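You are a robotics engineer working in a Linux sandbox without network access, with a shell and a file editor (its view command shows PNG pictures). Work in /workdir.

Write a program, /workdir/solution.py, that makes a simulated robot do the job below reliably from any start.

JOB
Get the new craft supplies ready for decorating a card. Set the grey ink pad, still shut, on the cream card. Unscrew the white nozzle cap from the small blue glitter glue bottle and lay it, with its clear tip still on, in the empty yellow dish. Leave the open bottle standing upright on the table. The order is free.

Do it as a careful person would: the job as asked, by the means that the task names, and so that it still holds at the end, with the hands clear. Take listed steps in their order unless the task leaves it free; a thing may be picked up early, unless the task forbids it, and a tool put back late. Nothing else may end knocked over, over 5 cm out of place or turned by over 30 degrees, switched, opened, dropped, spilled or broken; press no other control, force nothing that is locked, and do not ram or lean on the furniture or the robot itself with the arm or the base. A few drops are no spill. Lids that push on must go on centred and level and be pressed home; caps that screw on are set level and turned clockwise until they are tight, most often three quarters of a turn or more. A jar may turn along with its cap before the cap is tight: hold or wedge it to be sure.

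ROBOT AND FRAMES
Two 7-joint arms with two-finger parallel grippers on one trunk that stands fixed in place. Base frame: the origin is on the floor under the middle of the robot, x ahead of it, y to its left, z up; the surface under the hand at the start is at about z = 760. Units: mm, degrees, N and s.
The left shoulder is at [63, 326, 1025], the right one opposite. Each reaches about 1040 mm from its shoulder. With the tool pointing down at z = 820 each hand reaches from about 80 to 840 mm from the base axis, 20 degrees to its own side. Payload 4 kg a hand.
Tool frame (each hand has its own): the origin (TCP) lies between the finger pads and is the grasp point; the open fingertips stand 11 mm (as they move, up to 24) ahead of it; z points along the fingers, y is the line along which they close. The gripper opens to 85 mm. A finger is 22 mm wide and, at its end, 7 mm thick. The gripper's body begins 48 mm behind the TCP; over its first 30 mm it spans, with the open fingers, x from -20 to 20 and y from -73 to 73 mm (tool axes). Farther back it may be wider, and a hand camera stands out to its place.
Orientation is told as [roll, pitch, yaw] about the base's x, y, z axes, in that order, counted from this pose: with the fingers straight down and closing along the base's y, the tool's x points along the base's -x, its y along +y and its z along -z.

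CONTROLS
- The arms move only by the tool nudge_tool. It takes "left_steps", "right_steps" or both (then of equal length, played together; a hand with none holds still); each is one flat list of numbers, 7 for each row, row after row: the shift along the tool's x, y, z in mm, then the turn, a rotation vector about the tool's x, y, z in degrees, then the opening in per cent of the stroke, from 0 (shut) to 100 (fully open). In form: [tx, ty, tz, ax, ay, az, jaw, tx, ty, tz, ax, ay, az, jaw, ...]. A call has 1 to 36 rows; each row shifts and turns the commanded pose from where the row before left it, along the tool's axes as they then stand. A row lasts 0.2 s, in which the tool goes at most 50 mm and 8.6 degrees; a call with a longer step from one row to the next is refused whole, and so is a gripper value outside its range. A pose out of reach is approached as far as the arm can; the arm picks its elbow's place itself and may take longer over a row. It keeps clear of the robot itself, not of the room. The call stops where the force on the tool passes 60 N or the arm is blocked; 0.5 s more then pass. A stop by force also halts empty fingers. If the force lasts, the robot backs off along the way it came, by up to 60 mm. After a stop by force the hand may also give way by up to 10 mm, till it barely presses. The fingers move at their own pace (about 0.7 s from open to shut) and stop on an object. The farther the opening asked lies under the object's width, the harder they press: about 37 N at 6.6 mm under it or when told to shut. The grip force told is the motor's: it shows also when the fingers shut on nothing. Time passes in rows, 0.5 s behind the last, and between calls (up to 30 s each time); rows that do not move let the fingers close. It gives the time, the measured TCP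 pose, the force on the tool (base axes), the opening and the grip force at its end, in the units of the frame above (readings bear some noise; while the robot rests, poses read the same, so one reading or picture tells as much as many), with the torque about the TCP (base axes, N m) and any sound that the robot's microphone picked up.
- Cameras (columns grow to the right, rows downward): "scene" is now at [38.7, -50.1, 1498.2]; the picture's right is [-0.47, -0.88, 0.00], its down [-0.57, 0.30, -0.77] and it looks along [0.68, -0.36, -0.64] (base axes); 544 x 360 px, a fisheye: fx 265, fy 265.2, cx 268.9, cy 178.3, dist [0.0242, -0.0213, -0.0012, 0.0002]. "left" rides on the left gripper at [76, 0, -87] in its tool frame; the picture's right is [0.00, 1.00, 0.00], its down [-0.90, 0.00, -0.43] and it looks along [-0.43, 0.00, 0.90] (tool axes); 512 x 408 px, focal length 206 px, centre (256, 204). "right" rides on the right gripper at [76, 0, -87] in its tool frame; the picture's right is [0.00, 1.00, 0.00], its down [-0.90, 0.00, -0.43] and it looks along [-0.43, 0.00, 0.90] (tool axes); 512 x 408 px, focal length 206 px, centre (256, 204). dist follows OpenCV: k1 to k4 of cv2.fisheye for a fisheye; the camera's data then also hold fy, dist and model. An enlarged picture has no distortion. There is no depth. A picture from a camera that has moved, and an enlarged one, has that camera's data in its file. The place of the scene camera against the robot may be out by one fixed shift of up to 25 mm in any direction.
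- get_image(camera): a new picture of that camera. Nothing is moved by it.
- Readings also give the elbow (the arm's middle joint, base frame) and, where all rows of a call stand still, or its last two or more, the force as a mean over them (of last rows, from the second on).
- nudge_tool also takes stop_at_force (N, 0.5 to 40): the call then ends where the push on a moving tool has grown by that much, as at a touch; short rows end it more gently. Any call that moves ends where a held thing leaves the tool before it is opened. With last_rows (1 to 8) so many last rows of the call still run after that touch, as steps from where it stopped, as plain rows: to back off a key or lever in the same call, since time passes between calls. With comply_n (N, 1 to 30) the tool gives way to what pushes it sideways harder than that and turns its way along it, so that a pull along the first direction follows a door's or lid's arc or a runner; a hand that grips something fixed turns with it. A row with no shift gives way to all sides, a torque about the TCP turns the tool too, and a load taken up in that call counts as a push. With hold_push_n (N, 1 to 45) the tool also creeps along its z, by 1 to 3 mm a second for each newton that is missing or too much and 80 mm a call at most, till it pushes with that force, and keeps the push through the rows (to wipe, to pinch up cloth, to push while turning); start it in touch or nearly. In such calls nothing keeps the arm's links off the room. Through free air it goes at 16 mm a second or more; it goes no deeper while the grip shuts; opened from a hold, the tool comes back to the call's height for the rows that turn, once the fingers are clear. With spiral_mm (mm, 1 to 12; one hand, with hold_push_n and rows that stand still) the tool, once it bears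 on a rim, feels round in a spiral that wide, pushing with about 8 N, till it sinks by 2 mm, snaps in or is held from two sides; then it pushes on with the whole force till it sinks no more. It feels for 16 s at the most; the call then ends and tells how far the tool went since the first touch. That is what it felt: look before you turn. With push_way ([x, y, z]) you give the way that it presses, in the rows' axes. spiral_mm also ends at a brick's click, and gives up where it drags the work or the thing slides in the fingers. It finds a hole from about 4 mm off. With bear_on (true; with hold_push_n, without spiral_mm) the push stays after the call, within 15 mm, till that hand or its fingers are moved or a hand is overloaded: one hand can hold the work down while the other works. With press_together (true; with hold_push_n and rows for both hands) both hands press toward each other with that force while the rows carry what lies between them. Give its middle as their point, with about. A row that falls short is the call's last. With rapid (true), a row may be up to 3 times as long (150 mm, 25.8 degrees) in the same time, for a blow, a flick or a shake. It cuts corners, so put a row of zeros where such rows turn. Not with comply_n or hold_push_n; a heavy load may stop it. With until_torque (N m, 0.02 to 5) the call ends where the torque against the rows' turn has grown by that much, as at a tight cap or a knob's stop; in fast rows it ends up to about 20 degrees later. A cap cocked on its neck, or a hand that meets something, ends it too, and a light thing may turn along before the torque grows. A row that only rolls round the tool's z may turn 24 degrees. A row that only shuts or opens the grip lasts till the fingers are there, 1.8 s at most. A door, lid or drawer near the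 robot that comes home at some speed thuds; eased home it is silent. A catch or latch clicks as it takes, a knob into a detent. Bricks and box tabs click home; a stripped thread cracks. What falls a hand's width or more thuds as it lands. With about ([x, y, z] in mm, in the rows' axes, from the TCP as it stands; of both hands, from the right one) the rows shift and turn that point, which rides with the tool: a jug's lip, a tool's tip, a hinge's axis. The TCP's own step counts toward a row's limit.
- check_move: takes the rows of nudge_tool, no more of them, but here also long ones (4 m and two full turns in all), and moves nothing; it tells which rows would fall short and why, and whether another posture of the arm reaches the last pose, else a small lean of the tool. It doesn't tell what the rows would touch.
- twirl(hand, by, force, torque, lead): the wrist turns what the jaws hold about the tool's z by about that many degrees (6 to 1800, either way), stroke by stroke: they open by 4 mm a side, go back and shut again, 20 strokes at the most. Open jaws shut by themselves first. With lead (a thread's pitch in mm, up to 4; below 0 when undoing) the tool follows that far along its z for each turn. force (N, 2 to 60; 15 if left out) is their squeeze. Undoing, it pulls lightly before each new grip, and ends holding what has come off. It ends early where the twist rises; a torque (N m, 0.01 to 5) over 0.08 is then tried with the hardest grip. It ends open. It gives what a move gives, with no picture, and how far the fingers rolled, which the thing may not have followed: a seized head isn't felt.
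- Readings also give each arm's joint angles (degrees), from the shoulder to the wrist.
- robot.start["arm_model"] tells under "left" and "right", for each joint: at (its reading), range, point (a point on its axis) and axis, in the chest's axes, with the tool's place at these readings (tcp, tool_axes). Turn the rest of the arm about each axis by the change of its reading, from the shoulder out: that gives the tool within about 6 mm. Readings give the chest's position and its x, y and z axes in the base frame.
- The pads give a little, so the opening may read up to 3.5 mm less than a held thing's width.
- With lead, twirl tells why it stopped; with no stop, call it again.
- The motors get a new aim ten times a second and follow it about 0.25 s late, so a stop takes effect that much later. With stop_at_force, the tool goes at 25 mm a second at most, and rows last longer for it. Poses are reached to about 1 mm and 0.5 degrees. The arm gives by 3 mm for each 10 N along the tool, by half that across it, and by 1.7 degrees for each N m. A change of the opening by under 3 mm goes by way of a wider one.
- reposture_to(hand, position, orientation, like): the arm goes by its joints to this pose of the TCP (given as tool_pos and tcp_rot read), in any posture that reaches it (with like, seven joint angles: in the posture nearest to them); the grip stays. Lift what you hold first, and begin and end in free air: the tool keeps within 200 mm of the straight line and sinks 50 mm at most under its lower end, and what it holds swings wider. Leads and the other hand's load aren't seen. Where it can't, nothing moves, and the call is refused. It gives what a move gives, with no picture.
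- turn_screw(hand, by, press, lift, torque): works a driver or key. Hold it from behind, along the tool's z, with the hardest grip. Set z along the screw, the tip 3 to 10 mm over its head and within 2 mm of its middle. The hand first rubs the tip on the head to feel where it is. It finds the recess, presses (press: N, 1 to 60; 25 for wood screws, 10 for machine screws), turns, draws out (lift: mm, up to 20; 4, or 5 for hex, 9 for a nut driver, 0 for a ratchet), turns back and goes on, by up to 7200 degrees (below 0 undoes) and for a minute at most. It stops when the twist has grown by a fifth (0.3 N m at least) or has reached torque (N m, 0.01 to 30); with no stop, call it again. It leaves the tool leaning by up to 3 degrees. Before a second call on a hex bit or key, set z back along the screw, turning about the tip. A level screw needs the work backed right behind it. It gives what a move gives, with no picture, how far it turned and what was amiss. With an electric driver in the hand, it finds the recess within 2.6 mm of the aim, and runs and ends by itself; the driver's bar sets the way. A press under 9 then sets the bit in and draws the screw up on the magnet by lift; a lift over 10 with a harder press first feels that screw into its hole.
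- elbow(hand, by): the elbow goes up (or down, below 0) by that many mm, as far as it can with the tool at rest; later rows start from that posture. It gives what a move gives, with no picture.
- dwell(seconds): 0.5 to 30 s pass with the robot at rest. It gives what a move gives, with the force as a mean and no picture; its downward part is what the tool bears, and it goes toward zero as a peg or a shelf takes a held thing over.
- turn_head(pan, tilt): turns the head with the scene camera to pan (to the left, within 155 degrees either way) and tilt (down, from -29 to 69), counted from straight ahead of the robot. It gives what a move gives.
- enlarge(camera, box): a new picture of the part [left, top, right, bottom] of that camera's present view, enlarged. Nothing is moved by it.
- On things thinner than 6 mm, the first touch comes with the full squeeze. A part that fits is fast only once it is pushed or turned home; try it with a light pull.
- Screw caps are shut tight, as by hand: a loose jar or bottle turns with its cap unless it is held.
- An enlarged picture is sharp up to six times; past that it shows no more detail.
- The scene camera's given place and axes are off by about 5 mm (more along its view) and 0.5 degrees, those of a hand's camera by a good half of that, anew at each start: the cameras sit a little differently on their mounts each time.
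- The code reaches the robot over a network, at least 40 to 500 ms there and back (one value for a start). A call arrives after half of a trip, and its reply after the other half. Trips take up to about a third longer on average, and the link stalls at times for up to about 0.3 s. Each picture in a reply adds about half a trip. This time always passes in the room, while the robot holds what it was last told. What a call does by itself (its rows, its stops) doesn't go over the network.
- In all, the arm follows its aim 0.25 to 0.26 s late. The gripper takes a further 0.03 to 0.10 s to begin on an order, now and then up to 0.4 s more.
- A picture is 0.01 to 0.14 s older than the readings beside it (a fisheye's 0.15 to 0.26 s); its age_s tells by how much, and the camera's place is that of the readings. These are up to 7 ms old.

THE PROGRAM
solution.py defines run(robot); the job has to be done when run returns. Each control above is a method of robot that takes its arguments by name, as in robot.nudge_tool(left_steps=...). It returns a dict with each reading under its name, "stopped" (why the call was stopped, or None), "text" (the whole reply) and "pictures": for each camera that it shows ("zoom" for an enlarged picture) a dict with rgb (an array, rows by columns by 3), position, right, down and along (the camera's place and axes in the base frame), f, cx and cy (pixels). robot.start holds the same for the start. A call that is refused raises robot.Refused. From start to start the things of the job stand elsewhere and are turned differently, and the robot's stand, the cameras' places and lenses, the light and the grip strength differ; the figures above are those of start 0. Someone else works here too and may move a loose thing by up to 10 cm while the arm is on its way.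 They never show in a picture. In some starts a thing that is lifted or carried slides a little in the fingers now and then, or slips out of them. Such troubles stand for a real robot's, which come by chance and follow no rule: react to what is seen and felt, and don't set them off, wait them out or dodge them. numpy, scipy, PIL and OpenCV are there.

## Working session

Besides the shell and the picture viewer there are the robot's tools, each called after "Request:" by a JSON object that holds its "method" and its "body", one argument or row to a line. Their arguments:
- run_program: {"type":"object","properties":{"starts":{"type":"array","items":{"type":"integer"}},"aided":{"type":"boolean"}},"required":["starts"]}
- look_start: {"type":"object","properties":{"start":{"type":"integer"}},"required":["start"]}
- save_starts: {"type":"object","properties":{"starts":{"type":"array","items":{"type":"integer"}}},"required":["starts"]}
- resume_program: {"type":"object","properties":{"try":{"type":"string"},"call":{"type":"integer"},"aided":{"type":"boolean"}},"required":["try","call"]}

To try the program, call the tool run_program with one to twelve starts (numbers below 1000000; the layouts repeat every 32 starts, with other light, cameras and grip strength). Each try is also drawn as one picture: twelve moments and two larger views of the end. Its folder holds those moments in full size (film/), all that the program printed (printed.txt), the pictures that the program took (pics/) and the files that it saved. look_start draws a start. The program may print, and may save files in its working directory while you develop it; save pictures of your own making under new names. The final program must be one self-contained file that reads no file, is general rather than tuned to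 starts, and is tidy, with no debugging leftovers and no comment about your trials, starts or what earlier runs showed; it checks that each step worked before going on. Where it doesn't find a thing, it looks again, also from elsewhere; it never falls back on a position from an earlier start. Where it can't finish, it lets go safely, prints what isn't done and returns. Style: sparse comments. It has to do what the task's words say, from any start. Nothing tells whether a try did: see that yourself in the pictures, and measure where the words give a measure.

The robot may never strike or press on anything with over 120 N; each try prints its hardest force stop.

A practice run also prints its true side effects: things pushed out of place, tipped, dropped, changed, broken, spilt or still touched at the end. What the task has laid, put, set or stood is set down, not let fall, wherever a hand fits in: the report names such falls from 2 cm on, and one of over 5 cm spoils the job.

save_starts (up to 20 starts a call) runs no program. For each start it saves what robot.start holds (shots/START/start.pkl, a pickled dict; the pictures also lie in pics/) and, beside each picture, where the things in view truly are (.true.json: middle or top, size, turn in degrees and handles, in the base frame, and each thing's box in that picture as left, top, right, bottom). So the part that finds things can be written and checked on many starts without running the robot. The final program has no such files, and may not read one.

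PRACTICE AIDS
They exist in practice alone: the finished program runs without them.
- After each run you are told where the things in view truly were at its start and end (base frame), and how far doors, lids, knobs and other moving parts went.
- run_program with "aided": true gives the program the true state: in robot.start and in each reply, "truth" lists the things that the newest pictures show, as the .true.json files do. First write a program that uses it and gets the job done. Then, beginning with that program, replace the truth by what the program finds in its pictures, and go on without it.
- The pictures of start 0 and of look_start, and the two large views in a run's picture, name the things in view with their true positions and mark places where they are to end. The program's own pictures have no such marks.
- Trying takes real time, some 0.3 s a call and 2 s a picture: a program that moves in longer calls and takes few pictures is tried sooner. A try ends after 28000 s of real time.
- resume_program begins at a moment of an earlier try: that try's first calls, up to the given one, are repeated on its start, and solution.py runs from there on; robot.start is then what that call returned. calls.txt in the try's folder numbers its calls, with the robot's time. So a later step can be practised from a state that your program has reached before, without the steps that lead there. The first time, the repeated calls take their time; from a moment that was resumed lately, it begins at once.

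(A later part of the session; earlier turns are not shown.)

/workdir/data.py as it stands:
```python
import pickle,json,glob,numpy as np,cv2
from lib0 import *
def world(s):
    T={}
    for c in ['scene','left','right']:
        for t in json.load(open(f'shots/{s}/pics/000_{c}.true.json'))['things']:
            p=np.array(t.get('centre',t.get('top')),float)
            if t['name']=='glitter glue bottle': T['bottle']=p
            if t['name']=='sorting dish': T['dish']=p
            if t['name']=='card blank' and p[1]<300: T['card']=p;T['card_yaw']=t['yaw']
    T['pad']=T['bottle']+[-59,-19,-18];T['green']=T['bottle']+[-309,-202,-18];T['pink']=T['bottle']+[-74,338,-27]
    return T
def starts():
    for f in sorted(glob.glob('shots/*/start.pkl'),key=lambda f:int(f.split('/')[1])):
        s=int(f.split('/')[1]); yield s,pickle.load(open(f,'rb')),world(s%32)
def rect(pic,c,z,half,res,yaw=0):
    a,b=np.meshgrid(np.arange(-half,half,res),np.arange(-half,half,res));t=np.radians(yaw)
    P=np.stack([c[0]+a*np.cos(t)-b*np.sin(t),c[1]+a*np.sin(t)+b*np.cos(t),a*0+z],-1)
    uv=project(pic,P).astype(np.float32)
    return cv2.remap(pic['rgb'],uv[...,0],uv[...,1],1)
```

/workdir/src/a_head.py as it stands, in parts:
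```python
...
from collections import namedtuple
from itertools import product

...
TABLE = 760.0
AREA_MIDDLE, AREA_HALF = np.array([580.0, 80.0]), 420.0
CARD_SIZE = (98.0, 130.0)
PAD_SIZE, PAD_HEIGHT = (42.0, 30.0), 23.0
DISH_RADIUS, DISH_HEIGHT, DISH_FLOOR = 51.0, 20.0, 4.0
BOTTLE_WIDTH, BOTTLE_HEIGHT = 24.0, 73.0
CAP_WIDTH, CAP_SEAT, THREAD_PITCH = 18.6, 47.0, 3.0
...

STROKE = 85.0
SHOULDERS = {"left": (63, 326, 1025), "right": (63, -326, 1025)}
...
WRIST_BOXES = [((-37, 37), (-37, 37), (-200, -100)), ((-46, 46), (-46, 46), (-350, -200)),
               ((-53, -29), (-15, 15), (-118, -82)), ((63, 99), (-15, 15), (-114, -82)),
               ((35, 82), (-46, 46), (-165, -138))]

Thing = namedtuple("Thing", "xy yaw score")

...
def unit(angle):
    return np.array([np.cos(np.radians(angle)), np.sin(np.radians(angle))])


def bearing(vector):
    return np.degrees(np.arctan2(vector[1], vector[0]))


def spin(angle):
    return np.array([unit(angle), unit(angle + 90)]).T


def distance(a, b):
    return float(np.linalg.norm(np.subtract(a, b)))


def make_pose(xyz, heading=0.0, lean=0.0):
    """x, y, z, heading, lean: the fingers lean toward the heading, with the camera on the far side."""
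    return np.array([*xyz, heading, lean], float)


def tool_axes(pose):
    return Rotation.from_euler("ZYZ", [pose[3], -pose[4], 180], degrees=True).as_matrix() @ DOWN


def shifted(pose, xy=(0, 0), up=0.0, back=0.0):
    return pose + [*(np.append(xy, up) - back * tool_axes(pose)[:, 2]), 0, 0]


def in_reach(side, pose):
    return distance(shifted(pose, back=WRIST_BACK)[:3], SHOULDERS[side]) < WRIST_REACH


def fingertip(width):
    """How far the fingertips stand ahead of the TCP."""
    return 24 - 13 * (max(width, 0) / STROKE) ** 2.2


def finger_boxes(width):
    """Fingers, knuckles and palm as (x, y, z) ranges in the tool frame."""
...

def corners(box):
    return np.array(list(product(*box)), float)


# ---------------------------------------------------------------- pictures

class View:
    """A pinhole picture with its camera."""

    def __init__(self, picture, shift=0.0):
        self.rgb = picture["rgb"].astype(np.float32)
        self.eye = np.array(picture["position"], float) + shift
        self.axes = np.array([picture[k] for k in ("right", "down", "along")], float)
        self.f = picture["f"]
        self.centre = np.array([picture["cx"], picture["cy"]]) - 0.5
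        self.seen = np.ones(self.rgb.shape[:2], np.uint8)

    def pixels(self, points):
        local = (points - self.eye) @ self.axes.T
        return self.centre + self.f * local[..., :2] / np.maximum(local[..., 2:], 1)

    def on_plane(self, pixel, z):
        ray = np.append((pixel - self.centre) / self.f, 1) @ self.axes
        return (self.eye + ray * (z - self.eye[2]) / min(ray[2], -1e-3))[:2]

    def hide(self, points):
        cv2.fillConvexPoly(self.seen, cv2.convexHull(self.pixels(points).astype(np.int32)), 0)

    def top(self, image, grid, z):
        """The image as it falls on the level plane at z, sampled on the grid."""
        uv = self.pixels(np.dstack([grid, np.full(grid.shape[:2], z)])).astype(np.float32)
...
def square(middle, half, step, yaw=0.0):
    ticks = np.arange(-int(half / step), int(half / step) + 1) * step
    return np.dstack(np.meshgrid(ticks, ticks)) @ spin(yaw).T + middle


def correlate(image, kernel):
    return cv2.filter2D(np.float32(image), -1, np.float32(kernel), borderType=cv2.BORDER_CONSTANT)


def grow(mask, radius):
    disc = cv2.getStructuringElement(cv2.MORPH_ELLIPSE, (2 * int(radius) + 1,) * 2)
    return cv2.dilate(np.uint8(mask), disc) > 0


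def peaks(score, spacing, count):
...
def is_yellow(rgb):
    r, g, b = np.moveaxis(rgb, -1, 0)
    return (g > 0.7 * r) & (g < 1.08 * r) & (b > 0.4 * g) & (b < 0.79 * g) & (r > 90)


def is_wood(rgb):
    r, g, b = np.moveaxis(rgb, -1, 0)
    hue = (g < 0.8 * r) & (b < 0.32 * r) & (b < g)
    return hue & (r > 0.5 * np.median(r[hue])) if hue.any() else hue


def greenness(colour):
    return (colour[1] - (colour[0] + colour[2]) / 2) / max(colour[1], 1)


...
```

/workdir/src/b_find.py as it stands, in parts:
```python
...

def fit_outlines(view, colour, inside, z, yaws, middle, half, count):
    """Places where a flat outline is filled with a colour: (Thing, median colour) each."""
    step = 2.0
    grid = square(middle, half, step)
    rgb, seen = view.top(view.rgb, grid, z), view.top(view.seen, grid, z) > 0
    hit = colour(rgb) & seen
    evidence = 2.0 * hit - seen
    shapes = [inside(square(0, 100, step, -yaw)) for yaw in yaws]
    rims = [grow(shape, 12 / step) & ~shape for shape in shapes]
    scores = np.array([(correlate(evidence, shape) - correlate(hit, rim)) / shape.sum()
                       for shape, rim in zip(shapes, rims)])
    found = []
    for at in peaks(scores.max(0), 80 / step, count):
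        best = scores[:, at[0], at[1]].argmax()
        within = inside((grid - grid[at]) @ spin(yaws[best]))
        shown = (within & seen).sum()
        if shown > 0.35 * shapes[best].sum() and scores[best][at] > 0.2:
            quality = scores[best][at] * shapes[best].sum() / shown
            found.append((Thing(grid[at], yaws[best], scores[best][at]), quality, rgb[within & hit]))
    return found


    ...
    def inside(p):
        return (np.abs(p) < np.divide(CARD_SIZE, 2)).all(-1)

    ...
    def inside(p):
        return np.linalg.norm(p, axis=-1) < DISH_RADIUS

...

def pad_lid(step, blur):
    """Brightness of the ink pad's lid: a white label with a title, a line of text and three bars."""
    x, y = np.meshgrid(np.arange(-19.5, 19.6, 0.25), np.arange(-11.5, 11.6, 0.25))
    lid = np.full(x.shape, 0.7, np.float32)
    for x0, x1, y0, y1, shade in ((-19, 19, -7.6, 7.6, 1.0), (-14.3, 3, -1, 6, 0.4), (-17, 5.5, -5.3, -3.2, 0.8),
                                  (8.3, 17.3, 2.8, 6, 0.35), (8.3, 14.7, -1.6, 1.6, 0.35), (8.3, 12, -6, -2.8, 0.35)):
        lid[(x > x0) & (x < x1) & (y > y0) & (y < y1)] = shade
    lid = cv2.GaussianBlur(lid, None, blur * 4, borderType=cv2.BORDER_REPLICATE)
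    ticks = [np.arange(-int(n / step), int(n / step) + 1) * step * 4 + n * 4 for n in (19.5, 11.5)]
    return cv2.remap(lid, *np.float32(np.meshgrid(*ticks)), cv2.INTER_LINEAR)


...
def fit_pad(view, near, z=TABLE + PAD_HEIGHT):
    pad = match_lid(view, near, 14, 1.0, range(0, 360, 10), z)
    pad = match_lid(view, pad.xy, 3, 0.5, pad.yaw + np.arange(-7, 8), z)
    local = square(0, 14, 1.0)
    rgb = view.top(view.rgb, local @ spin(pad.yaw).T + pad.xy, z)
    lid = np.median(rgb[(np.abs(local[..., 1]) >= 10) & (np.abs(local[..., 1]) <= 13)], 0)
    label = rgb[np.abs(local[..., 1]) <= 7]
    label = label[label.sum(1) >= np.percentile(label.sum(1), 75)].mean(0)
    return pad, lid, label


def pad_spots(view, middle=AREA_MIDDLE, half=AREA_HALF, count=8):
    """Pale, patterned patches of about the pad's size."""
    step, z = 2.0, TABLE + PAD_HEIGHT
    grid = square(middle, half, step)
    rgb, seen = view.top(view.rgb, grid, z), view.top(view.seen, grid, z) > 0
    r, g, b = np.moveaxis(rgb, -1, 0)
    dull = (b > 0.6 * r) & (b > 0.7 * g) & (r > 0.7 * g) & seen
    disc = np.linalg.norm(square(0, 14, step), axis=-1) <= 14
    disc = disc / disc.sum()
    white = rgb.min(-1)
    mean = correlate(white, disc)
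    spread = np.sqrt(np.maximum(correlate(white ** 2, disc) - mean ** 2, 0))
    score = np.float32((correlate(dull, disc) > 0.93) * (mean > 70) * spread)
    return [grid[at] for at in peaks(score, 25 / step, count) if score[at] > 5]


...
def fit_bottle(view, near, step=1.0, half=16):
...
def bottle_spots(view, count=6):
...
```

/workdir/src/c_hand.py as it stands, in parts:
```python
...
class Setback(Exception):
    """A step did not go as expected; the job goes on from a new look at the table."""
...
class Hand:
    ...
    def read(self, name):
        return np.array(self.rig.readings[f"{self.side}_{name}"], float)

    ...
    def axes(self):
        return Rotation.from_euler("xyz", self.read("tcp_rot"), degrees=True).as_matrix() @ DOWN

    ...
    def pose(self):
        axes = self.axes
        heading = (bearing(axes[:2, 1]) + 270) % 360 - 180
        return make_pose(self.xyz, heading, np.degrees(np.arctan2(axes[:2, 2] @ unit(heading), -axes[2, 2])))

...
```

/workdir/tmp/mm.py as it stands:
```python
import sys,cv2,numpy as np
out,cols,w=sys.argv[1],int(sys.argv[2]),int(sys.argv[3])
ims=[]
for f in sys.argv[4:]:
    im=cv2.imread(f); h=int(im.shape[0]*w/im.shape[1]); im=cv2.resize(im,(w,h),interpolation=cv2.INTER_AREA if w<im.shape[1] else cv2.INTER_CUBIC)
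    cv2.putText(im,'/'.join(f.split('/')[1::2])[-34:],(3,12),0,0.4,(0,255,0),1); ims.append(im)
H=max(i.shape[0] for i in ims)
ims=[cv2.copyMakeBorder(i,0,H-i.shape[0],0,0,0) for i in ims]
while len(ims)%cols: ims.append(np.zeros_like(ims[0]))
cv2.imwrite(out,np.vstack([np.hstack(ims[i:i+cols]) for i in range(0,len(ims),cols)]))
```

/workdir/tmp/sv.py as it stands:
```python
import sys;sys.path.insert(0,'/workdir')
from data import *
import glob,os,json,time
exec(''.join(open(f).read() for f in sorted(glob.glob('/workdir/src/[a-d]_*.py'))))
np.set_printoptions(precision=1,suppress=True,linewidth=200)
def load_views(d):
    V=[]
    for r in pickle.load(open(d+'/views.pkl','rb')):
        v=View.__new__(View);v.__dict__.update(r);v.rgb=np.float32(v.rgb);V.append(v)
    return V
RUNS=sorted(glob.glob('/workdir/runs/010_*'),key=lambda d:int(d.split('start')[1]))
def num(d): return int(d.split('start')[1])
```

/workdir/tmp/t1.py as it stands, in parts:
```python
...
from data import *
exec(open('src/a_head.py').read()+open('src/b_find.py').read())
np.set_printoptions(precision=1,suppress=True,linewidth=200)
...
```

View /workdir/tmp/a.png

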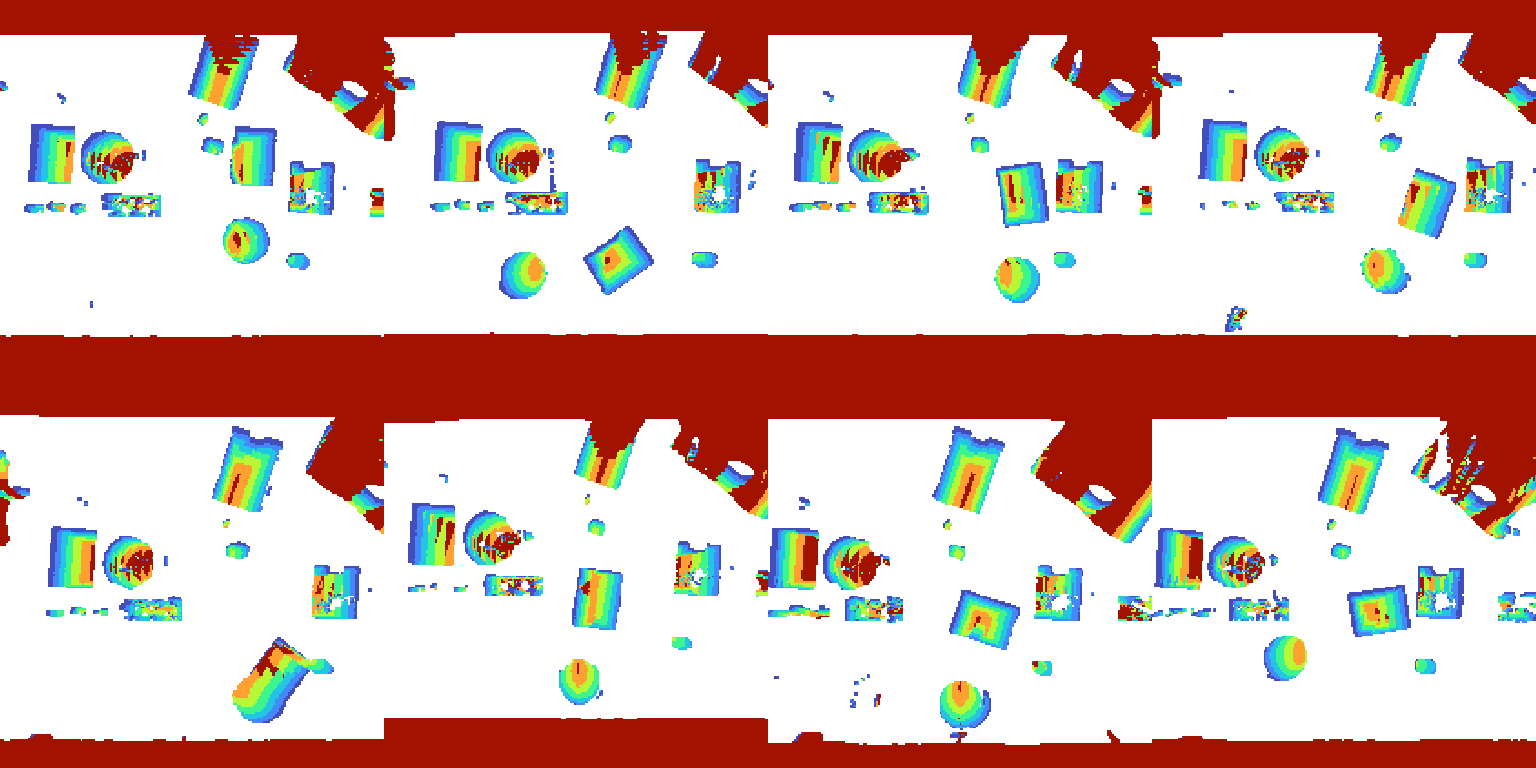

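```bash
cd /workdir && python - <<'E'
s=open('src/a_head.py').read()
s=s.replace('Thing = namedtuple("Thing", "xy yaw score")','Thing = namedtuple("Thing", "xy yaw score tint", defaults=(0.0,))')
s=s.replace("from itertools import product","from functools import lru_cache\nfrom itertools import product")
s=s.replace('''def corners(box):
    return np.array(list(product(*box)), float)
''','''def corners(box):
    return np.array(list(product(*box)), float)


@lru_cache(maxsize=None)
def underside(width, heading, lean):
    """The lowest points of a hand, from its TCP, in base axes."""
    points = np.vstack([corners([np.linspace(a, b, int(abs(b - a) / 7) + 2) for a, b in box])
                        for box in finger_boxes(width) + WRIST_BOXES])
    points = points @ tool_axes(make_pose((0, 0, 0), heading, lean)).T
    points = points[points[:, 2].argsort()]
    return points[np.unique(np.rint(points[:, :2] / 5), axis=0, return_index=True)[1]]


def grasp_pose(xy, width, heading, lean, base=TABLE):
    """A grasp from above on a low thing, with the fingertips just clear of what it stands on."""
    middle, angle = 11.0, np.radians(lean)
    beyond = (middle - 2.5 - 11 * np.sin(angle)) / np.cos(angle)
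    return shifted(make_pose((*xy, base + middle), heading, lean), back=fingertip(width) - beyond)


def hold_pose(xy, heading, away=0.0):
    """The grasp on the bottle from the side, or a place on the slope that leads down to it."""
    pose = shifted(make_pose((*xy, TABLE + 22), heading, 70), back=14)
    return shifted(pose, -away * unit(heading), up=away)


def cap_pose(xy, heading, up=0.0):
    return make_pose((*xy, TABLE + CAP_SEAT + 1.5 + fingertip(CAP_WIDTH) + up), heading)
''')
open('src/a_head.py','w').write(s)

s=open('src/b_find.py').read()
a=s.index('def fit_outlines');b=s.index('def pad_lid')
s=s[:a]+'''def fit_outlines(view, colour, inside, z, yaws, middle, half, least):
    """Places where a flat outline is filled with a colour, as far as it shows."""
    step = 2.0
    grid = square(middle, half, step)
    rgb, seen = view.top(view.rgb, grid, z), view.top(view.seen, grid, z) > 0
    hit = colour(rgb) & seen
    evidence = 2.0 * hit - seen
    shapes = [inside(square(0, 100, step, -yaw)) for yaw in yaws]
    rims = [grow(shape, 12 / step) & ~shape for shape in shapes]
    scores = np.array([(correlate(evidence, shape) - correlate(hit, rim)) / shape.sum()
                       for shape, rim in zip(shapes, rims)])
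    found = []
    for at in peaks(scores.max(0), 80 / step, 4):
        best = scores[:, at[0], at[1]].argmax()
        within = inside((grid - grid[at]) @ spin(yaws[best]))
        shown = (within & seen).sum() / shapes[best].sum()
        if shown > 0.3 and scores[best][at] > least * shown:
            tint = greenness(np.median(rgb[within & hit], 0))
            found.append(Thing(grid[at], yaws[best], scores[best][at], tint))
    return found


def in_card(points, margin=0.0):
    return (np.abs(points) < np.divide(CARD_SIZE, 2) - margin).all(-1)


def in_dish(points, margin=0.0):
    return np.linalg.norm(points, axis=-1) < DISH_RADIUS - margin


def find_cards(view, middle=AREA_MIDDLE, half=AREA_HALF):
    return fit_outlines(view, is_pale, in_card, TABLE + 1, range(0, 180, 6), middle, half, 0.72)


def find_dishes(view, middle=AREA_MIDDLE, half=AREA_HALF):
    return fit_outlines(view, is_yellow, in_dish, TABLE + DISH_HEIGHT, [0], middle, half, 0.6)


'''+s[b:]
a=s.index('    local = square(0, 14, 1.0)');b=s.index('def pad_spots')
s=s[:a]+'''    local = square(0, 13, 1.0)
    rgb = view.top(view.rgb, local @ spin(pad.yaw).T + pad.xy, z)
    return pad._replace(tint=greenness(np.median(rgb[np.abs(local[..., 1]) >= 10], 0)))


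'''+s[b:]
open('src/b_find.py','w').write(s)
E
cat > src/d_scene.py <<'E'


# ---------------------------------------------------------------- the table as a whole

def merge(sightings, radius):
    """One thing for each group of sightings at one place, the best supported first."""
    groups = []
    for thing in sorted(sightings, key=lambda t: -t.score):
        group = next((g for g in groups if distance(g[0].xy, thing.xy) < radius), None)
        if group:
            group.append(thing)
        else:
            groups.append([thing])
    things = []
    for group in groups:
        good = [t.xy for t in group if t.score > 0.8 * group[0].score]
        things.append(Thing(np.median(good, 0), group[0].yaw, sum(t.score for t in group), min(t.tint for t in group)))
    return sorted(things, key=lambda t: -t.score)


def relative(points, thing):
    return (points - thing.xy) @ spin(thing.yaw)


def lookup(image, points):
    cells = np.clip(np.rint((points[..., :2] - MAP[0, 0]) / MAP_STEP), 0, len(image) - 1).astype(int)
    return image[cells[..., 1], cells[..., 0]]


def carve(views, bare):
    """How high things may stand: what is left after carving away every sight of a bare surface."""
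    levels = (0, 12, 24, 38, 55, 75, 100)
    height, solid = np.zeros(MAP.shape[:2], np.float32), np.ones(MAP.shape[:2], np.uint8)
    for low, high in zip(levels, levels[1:]):
        for view, mask in zip(views, bare):
            solid &= view.top(np.uint8(mask), MAP, TABLE + low) == 0
        height[solid > 0] = high
    return height * cv2.medianBlur(np.uint8(height > 0), 3)


class Scene:
    """What a set of views shows of the job's things and of what stands round them."""

    def __init__(self):
        self.views = []
        self.seen = {"card": [], "dish": [], "pad": [], "capped": [], "open": []}

    def add(self, view):
        self.views.append(view)
        self.seen["card"] += find_cards(view)
        self.seen["dish"] += find_dishes(view)
        self.seen["pad"] += [pad for pad in (fit_pad(view, xy) for xy in pad_spots(view)) if pad.score > 0.56]
        for xy in bottle_spots(view):
            for state, bottle in zip(("capped", "open"), fit_bottle(view, xy)):
                if bottle.score > 0.3:
                    self.seen[state].append(bottle)

    def identify(self):
        wood = [is_wood(view.rgb) & (view.seen > 0) for view in self.views]
        covered = cv2.blur(np.float32(carve(self.views, wood) > 0), (13, 13))
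        cards, dishes = ([t for t in merge(self.seen[name], 40) if t.score > 0.7 and lookup(covered, t.xy) > 0.8]
                         for name in ("card", "dish"))
        self.cards = sorted((card for card in cards if card.score > 0.3 * cards[0].score), key=lambda t: -t.tint)
        self.card = next((card for card in self.cards if card.tint > PINK), None)
        self.dish = dishes[0] if dishes else None
        self.pads = merge(self.seen["pad"], 20)
        self.pad = next((pad for pad in self.pads if pad.tint < GREEN), None)
        capped, opened = (next(iter(merge(self.seen[state], 20)), None) for state in ("capped", "open"))
        self.bottle = max(filter(None, (capped, opened)), key=lambda t: t.score, default=None)
        self.capped = bool(capped) and self.bottle is capped
        self.clutter = carve(self.views, [mask | self.known_surfaces(view) for view, mask in zip(self.views, wood)])

    def known_surfaces(self, view):
        pixels = np.dstack(np.meshgrid(*map(np.arange, view.seen.shape[::-1])))
        mask = np.zeros(view.seen.shape, bool)
        for card in self.cards:
            mask |= in_card(relative(view.on_plane(pixels, TABLE), card), -8) & ~is_dark(view.rgb)
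        if self.dish:
            for z in (0, DISH_HEIGHT):
                mask |= in_dish(relative(view.on_plane(pixels, TABLE + z), self.dish), -8)
        return mask & (view.seen > 0)

    def obstacles(self, without=None):
        """Heights of all but one thing, widened by a sloping margin."""
        height = self.clutter.copy()
        small = [(pad, np.divide(PAD_SIZE, 2), PAD_HEIGHT) for pad in self.pads]
        if self.bottle:
            small.append((self.bottle, BOTTLE_WIDTH / 2, BOTTLE_HEIGHT))
        for thing, half, _ in small:
            height[(np.abs(relative(MAP, thing)) < half + 10).all(-1)] = 0
        for thing, half, top in small:
            if thing is not without:
                height[(np.abs(relative(MAP, thing)) < half).all(-1)] = top
        if self.dish:
            local = relative(MAP, self.dish)
            height[in_dish(local) & ~in_dish(local, 14)] = DISH_HEIGHT
        wider = [cv2.dilate(height, disc(cells)) * share for cells, share in ((1, 1.0), (3, 0.7), (5, 0.35))]
        return np.max(wider, 0)

    def pad_on_card(self):
        return bool(self.pad and self.card and in_card(relative(self.pad.xy, self.card), 22))


def lowest_flight(obstacles, path, points):
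    """The least height of the TCP at which the points pass over all obstacles along the path."""
    heights = lookup(obstacles, np.reshape(path, (-1, 1, 2)) + points[:, :2])
    return TABLE + np.where(heights > 0, heights - points[:, 2], -np.inf).max()


def intrusion(obstacles, width, poses):
    """How deep a hand would dip into obstacles at these poses."""
    points = underside(round(width), *np.rint(poses[0][3:]))
    return max(0, *(lowest_flight(obstacles, pose[:2], points) + 2 - pose[2] for pose in poses))


def line(start, end):
    return np.linspace(start, end, int(distance(start[:2], end[:2]) / 10) + 2)


def plan_pad_grasp(scene, obstacles):
    """The turn against the pad, its width between the fingers, and the lean."""
    pad, options = scene.pad, []
    for turn, lean in product((90, 270, 0, 180), (0, 12, 22, 32, 42)):
        heading, width = wrap(pad.yaw + turn), PAD_SIZE[0 if turn % 180 else 1]
        pick, place = (grasp_pose(thing.xy, width, heading, lean) for thing in (pad, scene.card))
        if abs(heading) < 110 and in_reach("left", shifted(pick, back=80)) and in_reach("left", pick):
            cost = intrusion(obstacles, width + 20, [shifted(pick, back=back) for back in (0, 20, 40, 80)])
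            cost += 0.1 * abs(lean - 12) + 0.03 * abs(heading + 25) - 0.1 * width
            cost += 20 * (not in_reach("left", shifted(place, up=CARRY_HEIGHT)))
            options.append((cost, turn, width, lean))
    if not options:
        raise Setback("the ink pad is out of reach")
    return min(options)[1:]


def plan_hold(scene, obstacles):
    """From which side to hold the bottle, and a bare spot for it that the left hand reaches."""
    here, options = scene.bottle.xy, []
    taken = grow(obstacles > 0, 2)
    for card in scene.cards:
        taken |= in_card(relative(MAP, card), -BOTTLE_WIDTH)
    spots = [spot for spot in square(here, 220, 20).reshape(-1, 2) if in_reach("left", cap_pose(spot, 0, up=30))]
    spots = sorted((spot for spot in spots if not lookup(taken, spot) or distance(spot, here) < 1),
                   key=lambda spot: distance(spot, here))[:30]
    for heading in range(-10, 81, 10):
        approach = intrusion(obstacles, 52, [hold_pose(here, heading, away) for away in (0, 15, 30, 60)])
        for spot in spots:
            if in_reach("right", hold_pose(here, heading)) and in_reach("right", hold_pose(spot, heading)):
                slide = intrusion(obstacles, 24, line(hold_pose(here, heading), hold_pose(spot, heading)))
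                leave = intrusion(obstacles, 52, [hold_pose(spot, heading, away) for away in (0, 15, 30, 60)])
                top = intrusion(obstacles, 32, [cap_pose(spot, heading),
                                                cap_pose(spot + SIDESTEP * unit(heading + 90), heading, up=15)])
                moved = distance(spot, here)
                cost = approach + slide + leave + 0.2 * top + 0.04 * abs(heading - 30) + 0.04 * moved + (moved > 1)
                options.append((cost, heading, *spot))
    if not options:
        raise Setback("the bottle is out of reach")
    best = min(options)
    return best[1], np.array(best[2:])


def plan_route(obstacles, start, goal, points):
    """A place to pass and a height that together keep a carried thing low."""
    options = []
    for via in square((start[:2] + goal[:2]) / 2, 240, 40).reshape(-1, 2):
        path = np.vstack([line(start[:2], via), line(via, goal[:2])])
        z = max(lowest_flight(obstacles, path, points) + 8, goal[2])
        if in_reach("left", np.array([*via, *goal[2:]])):
            options.append((z + 0.04 * (distance(start[:2], via) + distance(via, goal[:2])), z, *via))
    if not options or not in_reach("left", goal):
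        raise Setback("the place is out of reach")
    best = min(options)
    return np.array(best[2:]), best[1]
E
python - <<'E'
s=open('/workdir/src/a_head.py').read()
s=s.replace('''def grow(mask, radius):
    disc = cv2.getStructuringElement(cv2.MORPH_ELLIPSE, (2 * int(radius) + 1,) * 2)
    return cv2.dilate(np.uint8(mask), disc) > 0
''','''def disc(radius):
    return cv2.getStructuringElement(cv2.MORPH_ELLIPSE, (2 * int(radius) + 1,) * 2)


def grow(mask, radius):
    return cv2.dilate(np.uint8(mask), disc(radius)) > 0
''')
s=s.replace('''def spin(angle):''','''def wrap(angle):
    return (angle + 180) % 360 - 180


def spin(angle):''')
s=s.replace('''        ray = np.append((pixel - self.centre) / self.f, 1) @ self.axes
        return (self.eye + ray * (z - self.eye[2]) / min(ray[2], -1e-3))[:2]''','''        ray = (pixel - self.centre) / self.f @ self.axes[:2] + self.axes[2]
        return self.eye[:2] + ray[..., :2] * (z - self.eye[2]) / np.minimum(ray[..., 2:], -1e-3)''')
s=s.replace('''def greenness(''','''def is_dark(rgb):
    return rgb.max(-1) < 150


def greenness(''')
s=s.replace('''STROKE = 85.0''','''# Tints below and above which a card is pink and a pad is green.
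PINK, GREEN = -0.017, 0.06

CARRY_HEIGHT, SIDESTEP = 32.0, 60.0

STROKE = 85.0''')
open('/workdir/src/a_head.py','w').write(s)
s=open('/workdir/src/d_scene.py').read()
s=s.replace('''def merge(''','''MAP_STEP = 4.0
MAP = square(AREA_MIDDLE, AREA_HALF, MAP_STEP)


def merge(''',1)
open('/workdir/src/d_scene.py','w').write(s)
s=open('/workdir/src/b_find.py').read()
s=s.replace('''    disc = np.linalg.norm(square(0, 14, step), axis=-1) <= 14
    disc = disc / disc.sum()
''','''    patch = disc(14 / step) / disc(14 / step).sum()
''').replace("correlate(white, disc)","correlate(white, patch)").replace("correlate(white ** 2, disc)","correlate(white ** 2, patch)").replace("correlate(dull, disc)","correlate(dull, patch)")
open('/workdir/src/b_find.py','w').write(s)
s=open('/workdir/src/c_hand.py').read()
s=s.replace("(bearing(axes[:2, 1]) + 270) % 360 - 180","wrap(bearing(axes[:2, 1]) + 90)")
open('/workdir/src/c_hand.py','w').write(s)
E
cat > tmp/t6.py <<'E'
exec(open('/workdir/tmp/sv.py').read())
ims=[]
def draw(ob,marks=()):
    im=cv2.applyColorMap(np.uint8(ob*2.4),cv2.COLORMAP_TURBO);im[ob==0]=255
    for m in marks:
        c=np.clip(np.rint((m[:,:2]-MAP[0,0])/4),0,210).astype(int);im[c[:,1],c[:,0]]=(255,0,255)
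    return cv2.resize(im.transpose(1,0,2)[::-1,::-1],(384,384),interpolation=cv2.INTER_NEAREST)
for d in RUNS:
    W=world(num(d));S=Scene();t0=time.time()
    for v in load_views(d): S.add(v)
    t1=time.time();S.identify();t2=time.time()
    ob=S.obstacles(S.pad);g=plan_pad_grasp(S,ob)
    a,b=(grasp_pose(t.xy,g[1],wrap(S.pad.yaw+g[0]),g[2]) for t in(S.pad,S.card))
    via,z=plan_route(ob,a,shifted(b,up=32),underside(42,*np.rint(a[3:])));t3=time.time()
    S.pad=S.pad._replace(xy=S.card.xy);S.pads=[S.pad]+[p for p in S.pads if p.tint>GREEN];S.clutter[np.linalg.norm(MAP-W['pad'][:2],axis=-1)<36]=0
    ob=S.obstacles(S.bottle);h,spot=plan_hold(S,ob);t4=time.time()
    hp=hold_pose(spot,h);U=underside(52,h,70)+hp[:3]
    print(num(d),*[np.round(distance(getattr(S,k).xy,W[k][:2])) for k in('card','dish','bottle')],len(S.cards),len(S.pads),S.capped,g,round(z),h,spot-S.bottle.xy,intrusion(ob,52,[hp]),np.diff([t0,t1,t2,t3,t4]))
    ims.append(draw(ob,[U[U[:,2]<785],line(a[:2],via),line(via,b[:2])]))
cv2.imwrite('tmp/a.png',np.vstack([np.hstack(ims[i:i+4]) for i in (0,4,8)]))
E
python tmp/t6.py
```

```text
0 5.0 4.0 5.0 2 2 True (90, 42.0, 12) 818 0 [-40.   0.] 0 [3.9 0.4 0.2 0.5]
4 1.0 4.0 4.0 2 2 True (90, 42.0, 12) 818 -10 [-60.   0.] 0 [3.8 0.4 0.1 0.3]
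5 0.0 5.0 1.0 2 2 True (90, 42.0, 12) 818 0 [-40.   0.] 0 [3.8 0.4 0.2 0.3]
6 2.0 3.0 3.0 2 2 True (90, 42.0, 12) 818 0 [-60.  20.] 0 [3.9 0.4 0.1 0.3]Traceback (most recent call last):
  File "/workdir/tmp/t6.py", line 12, in <module>
    ob=S.obstacles(S.pad);g=plan_pad_grasp(S,ob)
                            ~~~~~~~~~~~~~~^^^^^^
  File "<string>", line 629, in plan_pad_grasp
  File "<string>", line 629, in <genexpr>
AttributeError: 'NoneType' object has no attribute 'xy'
```

View /workdir/tmp/a.png

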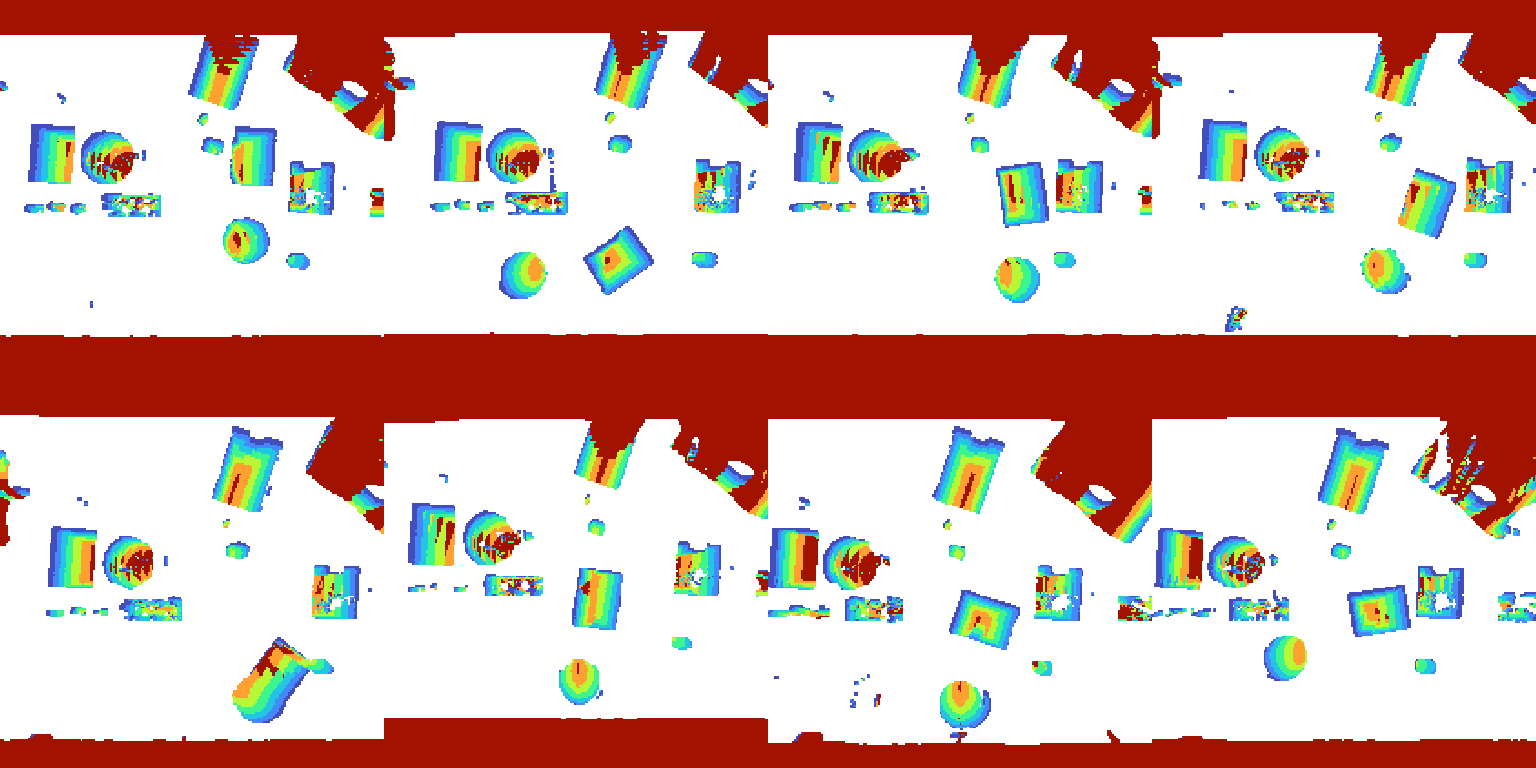

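```bash
cd /workdir && python tmp/mm.py tmp/a.png 2 512 $(ls runs/010_start7/pics/*_left.png | sed -n 2,3p) && python - <<'E'
exec(open('/workdir/tmp/sv.py').read())
for v in load_views('runs/010_start7'): print([(t.xy,t.yaw,round(float(t.score),2),round(float(t.tint),3)) for t in find_cards(v)])
for s,d,W in starts():
    r=(W['dish'][:2]-W['card'][:2])@spin(W['card_yaw']);print(s,round(distance(W['dish'][:2],W['card'][:2])),round(np.linalg.norm(np.maximum(np.abs(r)-[49,65],0))),end='; ')
E
```

```text
[(array([ 398., -138.]), 54, 0.48, 0.019)]
[]
[(array([616., 340.]), 84, 0.87, -0.079), (array([ 362., -112.]), 54, 0.39, 0.02)]
[(array([616., 340.]), 84, 0.94, -0.073), (array([ 362., -114.]), 54, 0.34, 0.019)]
[(array([616., 340.]), 84, 0.95, -0.08)]
0 185 119; 1 311 231; 2 110 60; 3 321 255; 4 209 129; 5 182 112; 6 170 99; 7 73 6; 8 108 29; 9 177 112; 10 269 187; 11 105 24; 12 184 135; 13 145 88; 14 324 247; 15 225 151; 16 259 181; 17 227 170; 18 254 190; 19 303 234; 20 206 138; 21 145 94; 22 138 84; 23 154 100; 24 178 118; 25 217 140; 26 120 70; 27 203 122; 28 221 142; 29 179 127; 30 281 205; 31 219 141; 
```

View /workdir/tmp/a.png

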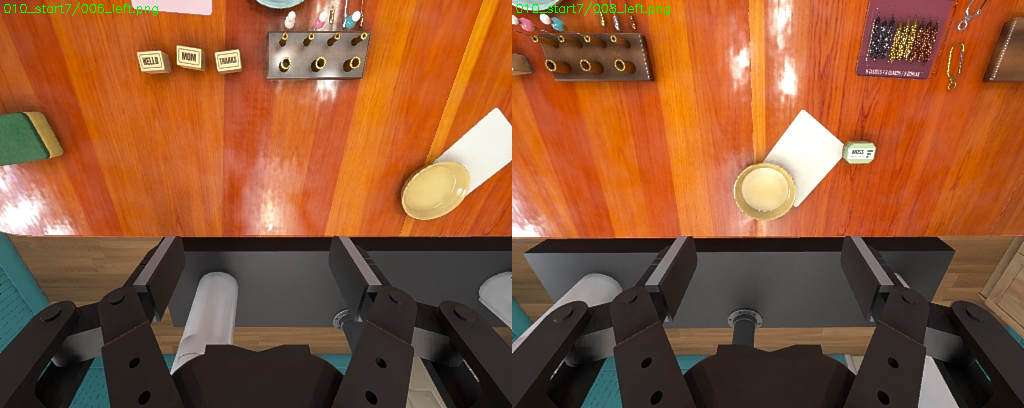

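```bash
cd /workdir && python - <<'E'
s=open('src/b_find.py').read()
s=s.replace('''    hit = colour(rgb) & seen
    evidence''','''    hit = colour(rgb) & seen
    seen &= hit | ~is_yellow(rgb)  # the dish may stand on a card
    evidence''')
open('src/b_find.py','w').write(s)
E
python tmp/t6.py
```

```text
0 5.0 4.0 5.0 2 2 True (90, 42.0, 12) 818 0 [-40.   0.] 0 [3.8 0.4 0.2 0.5]
4 1.0 4.0 4.0 2 2 True (90, 42.0, 12) 818 -10 [-60.   0.] 0 [3.7 0.4 0.1 0.3]
5 0.0 5.0 1.0 2 2 True (90, 42.0, 12) 818 0 [-40.   0.] 0 [3.7 0.4 0.2 0.3]
6 2.0 3.0 3.0 2 2 True (90, 42.0, 12) 818 0 [-60.  20.] 0 [4.  0.4 0.1 0.3]
7 2.0 2.0 2.0 2 2 True (90, 42.0, 12) 818 10 [-20.   0.] 0 [4.1 0.5 0.1 0.3]
9 3.0 4.0 4.0 2 2 True (90, 42.0, 12) 818 0 [-40.   0.] 0 [4.1 0.5 0.1 0.3]
12 2.0 1.0 1.0 2 2 True (90, 42.0, 12) 818 0 [0. 0.] 0 [4.1 0.4 0.2 0.3]
15 1.0 3.0 1.0 2 2 True (90, 42.0, 12) 818 0 [0. 0.] 0 [4.  0.5 0.1 0.3]
22 2.0 2.0 4.0 2 2 True (90, 42.0, 12) 818 0 [-60.   0.] 0 [3.9 0.4 0.1 0.3]
28 1.0 1.0 1.0 2 2 True (90, 42.0, 12) 818 0 [-20.   0.] 0 [4.4 0.5 0.2 0.3]
30 2.0 3.0 2.0 2 2 True (90, 42.0, 12) 818 0 [0. 0.] 0 [4.5 0.6 0.2 0.3]
31 1.0 2.0 1.0 2 2 True (90, 42.0, 12) 818 0 [-80.  20.] 0 [4.5 0.5 0.1 0.4]
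```

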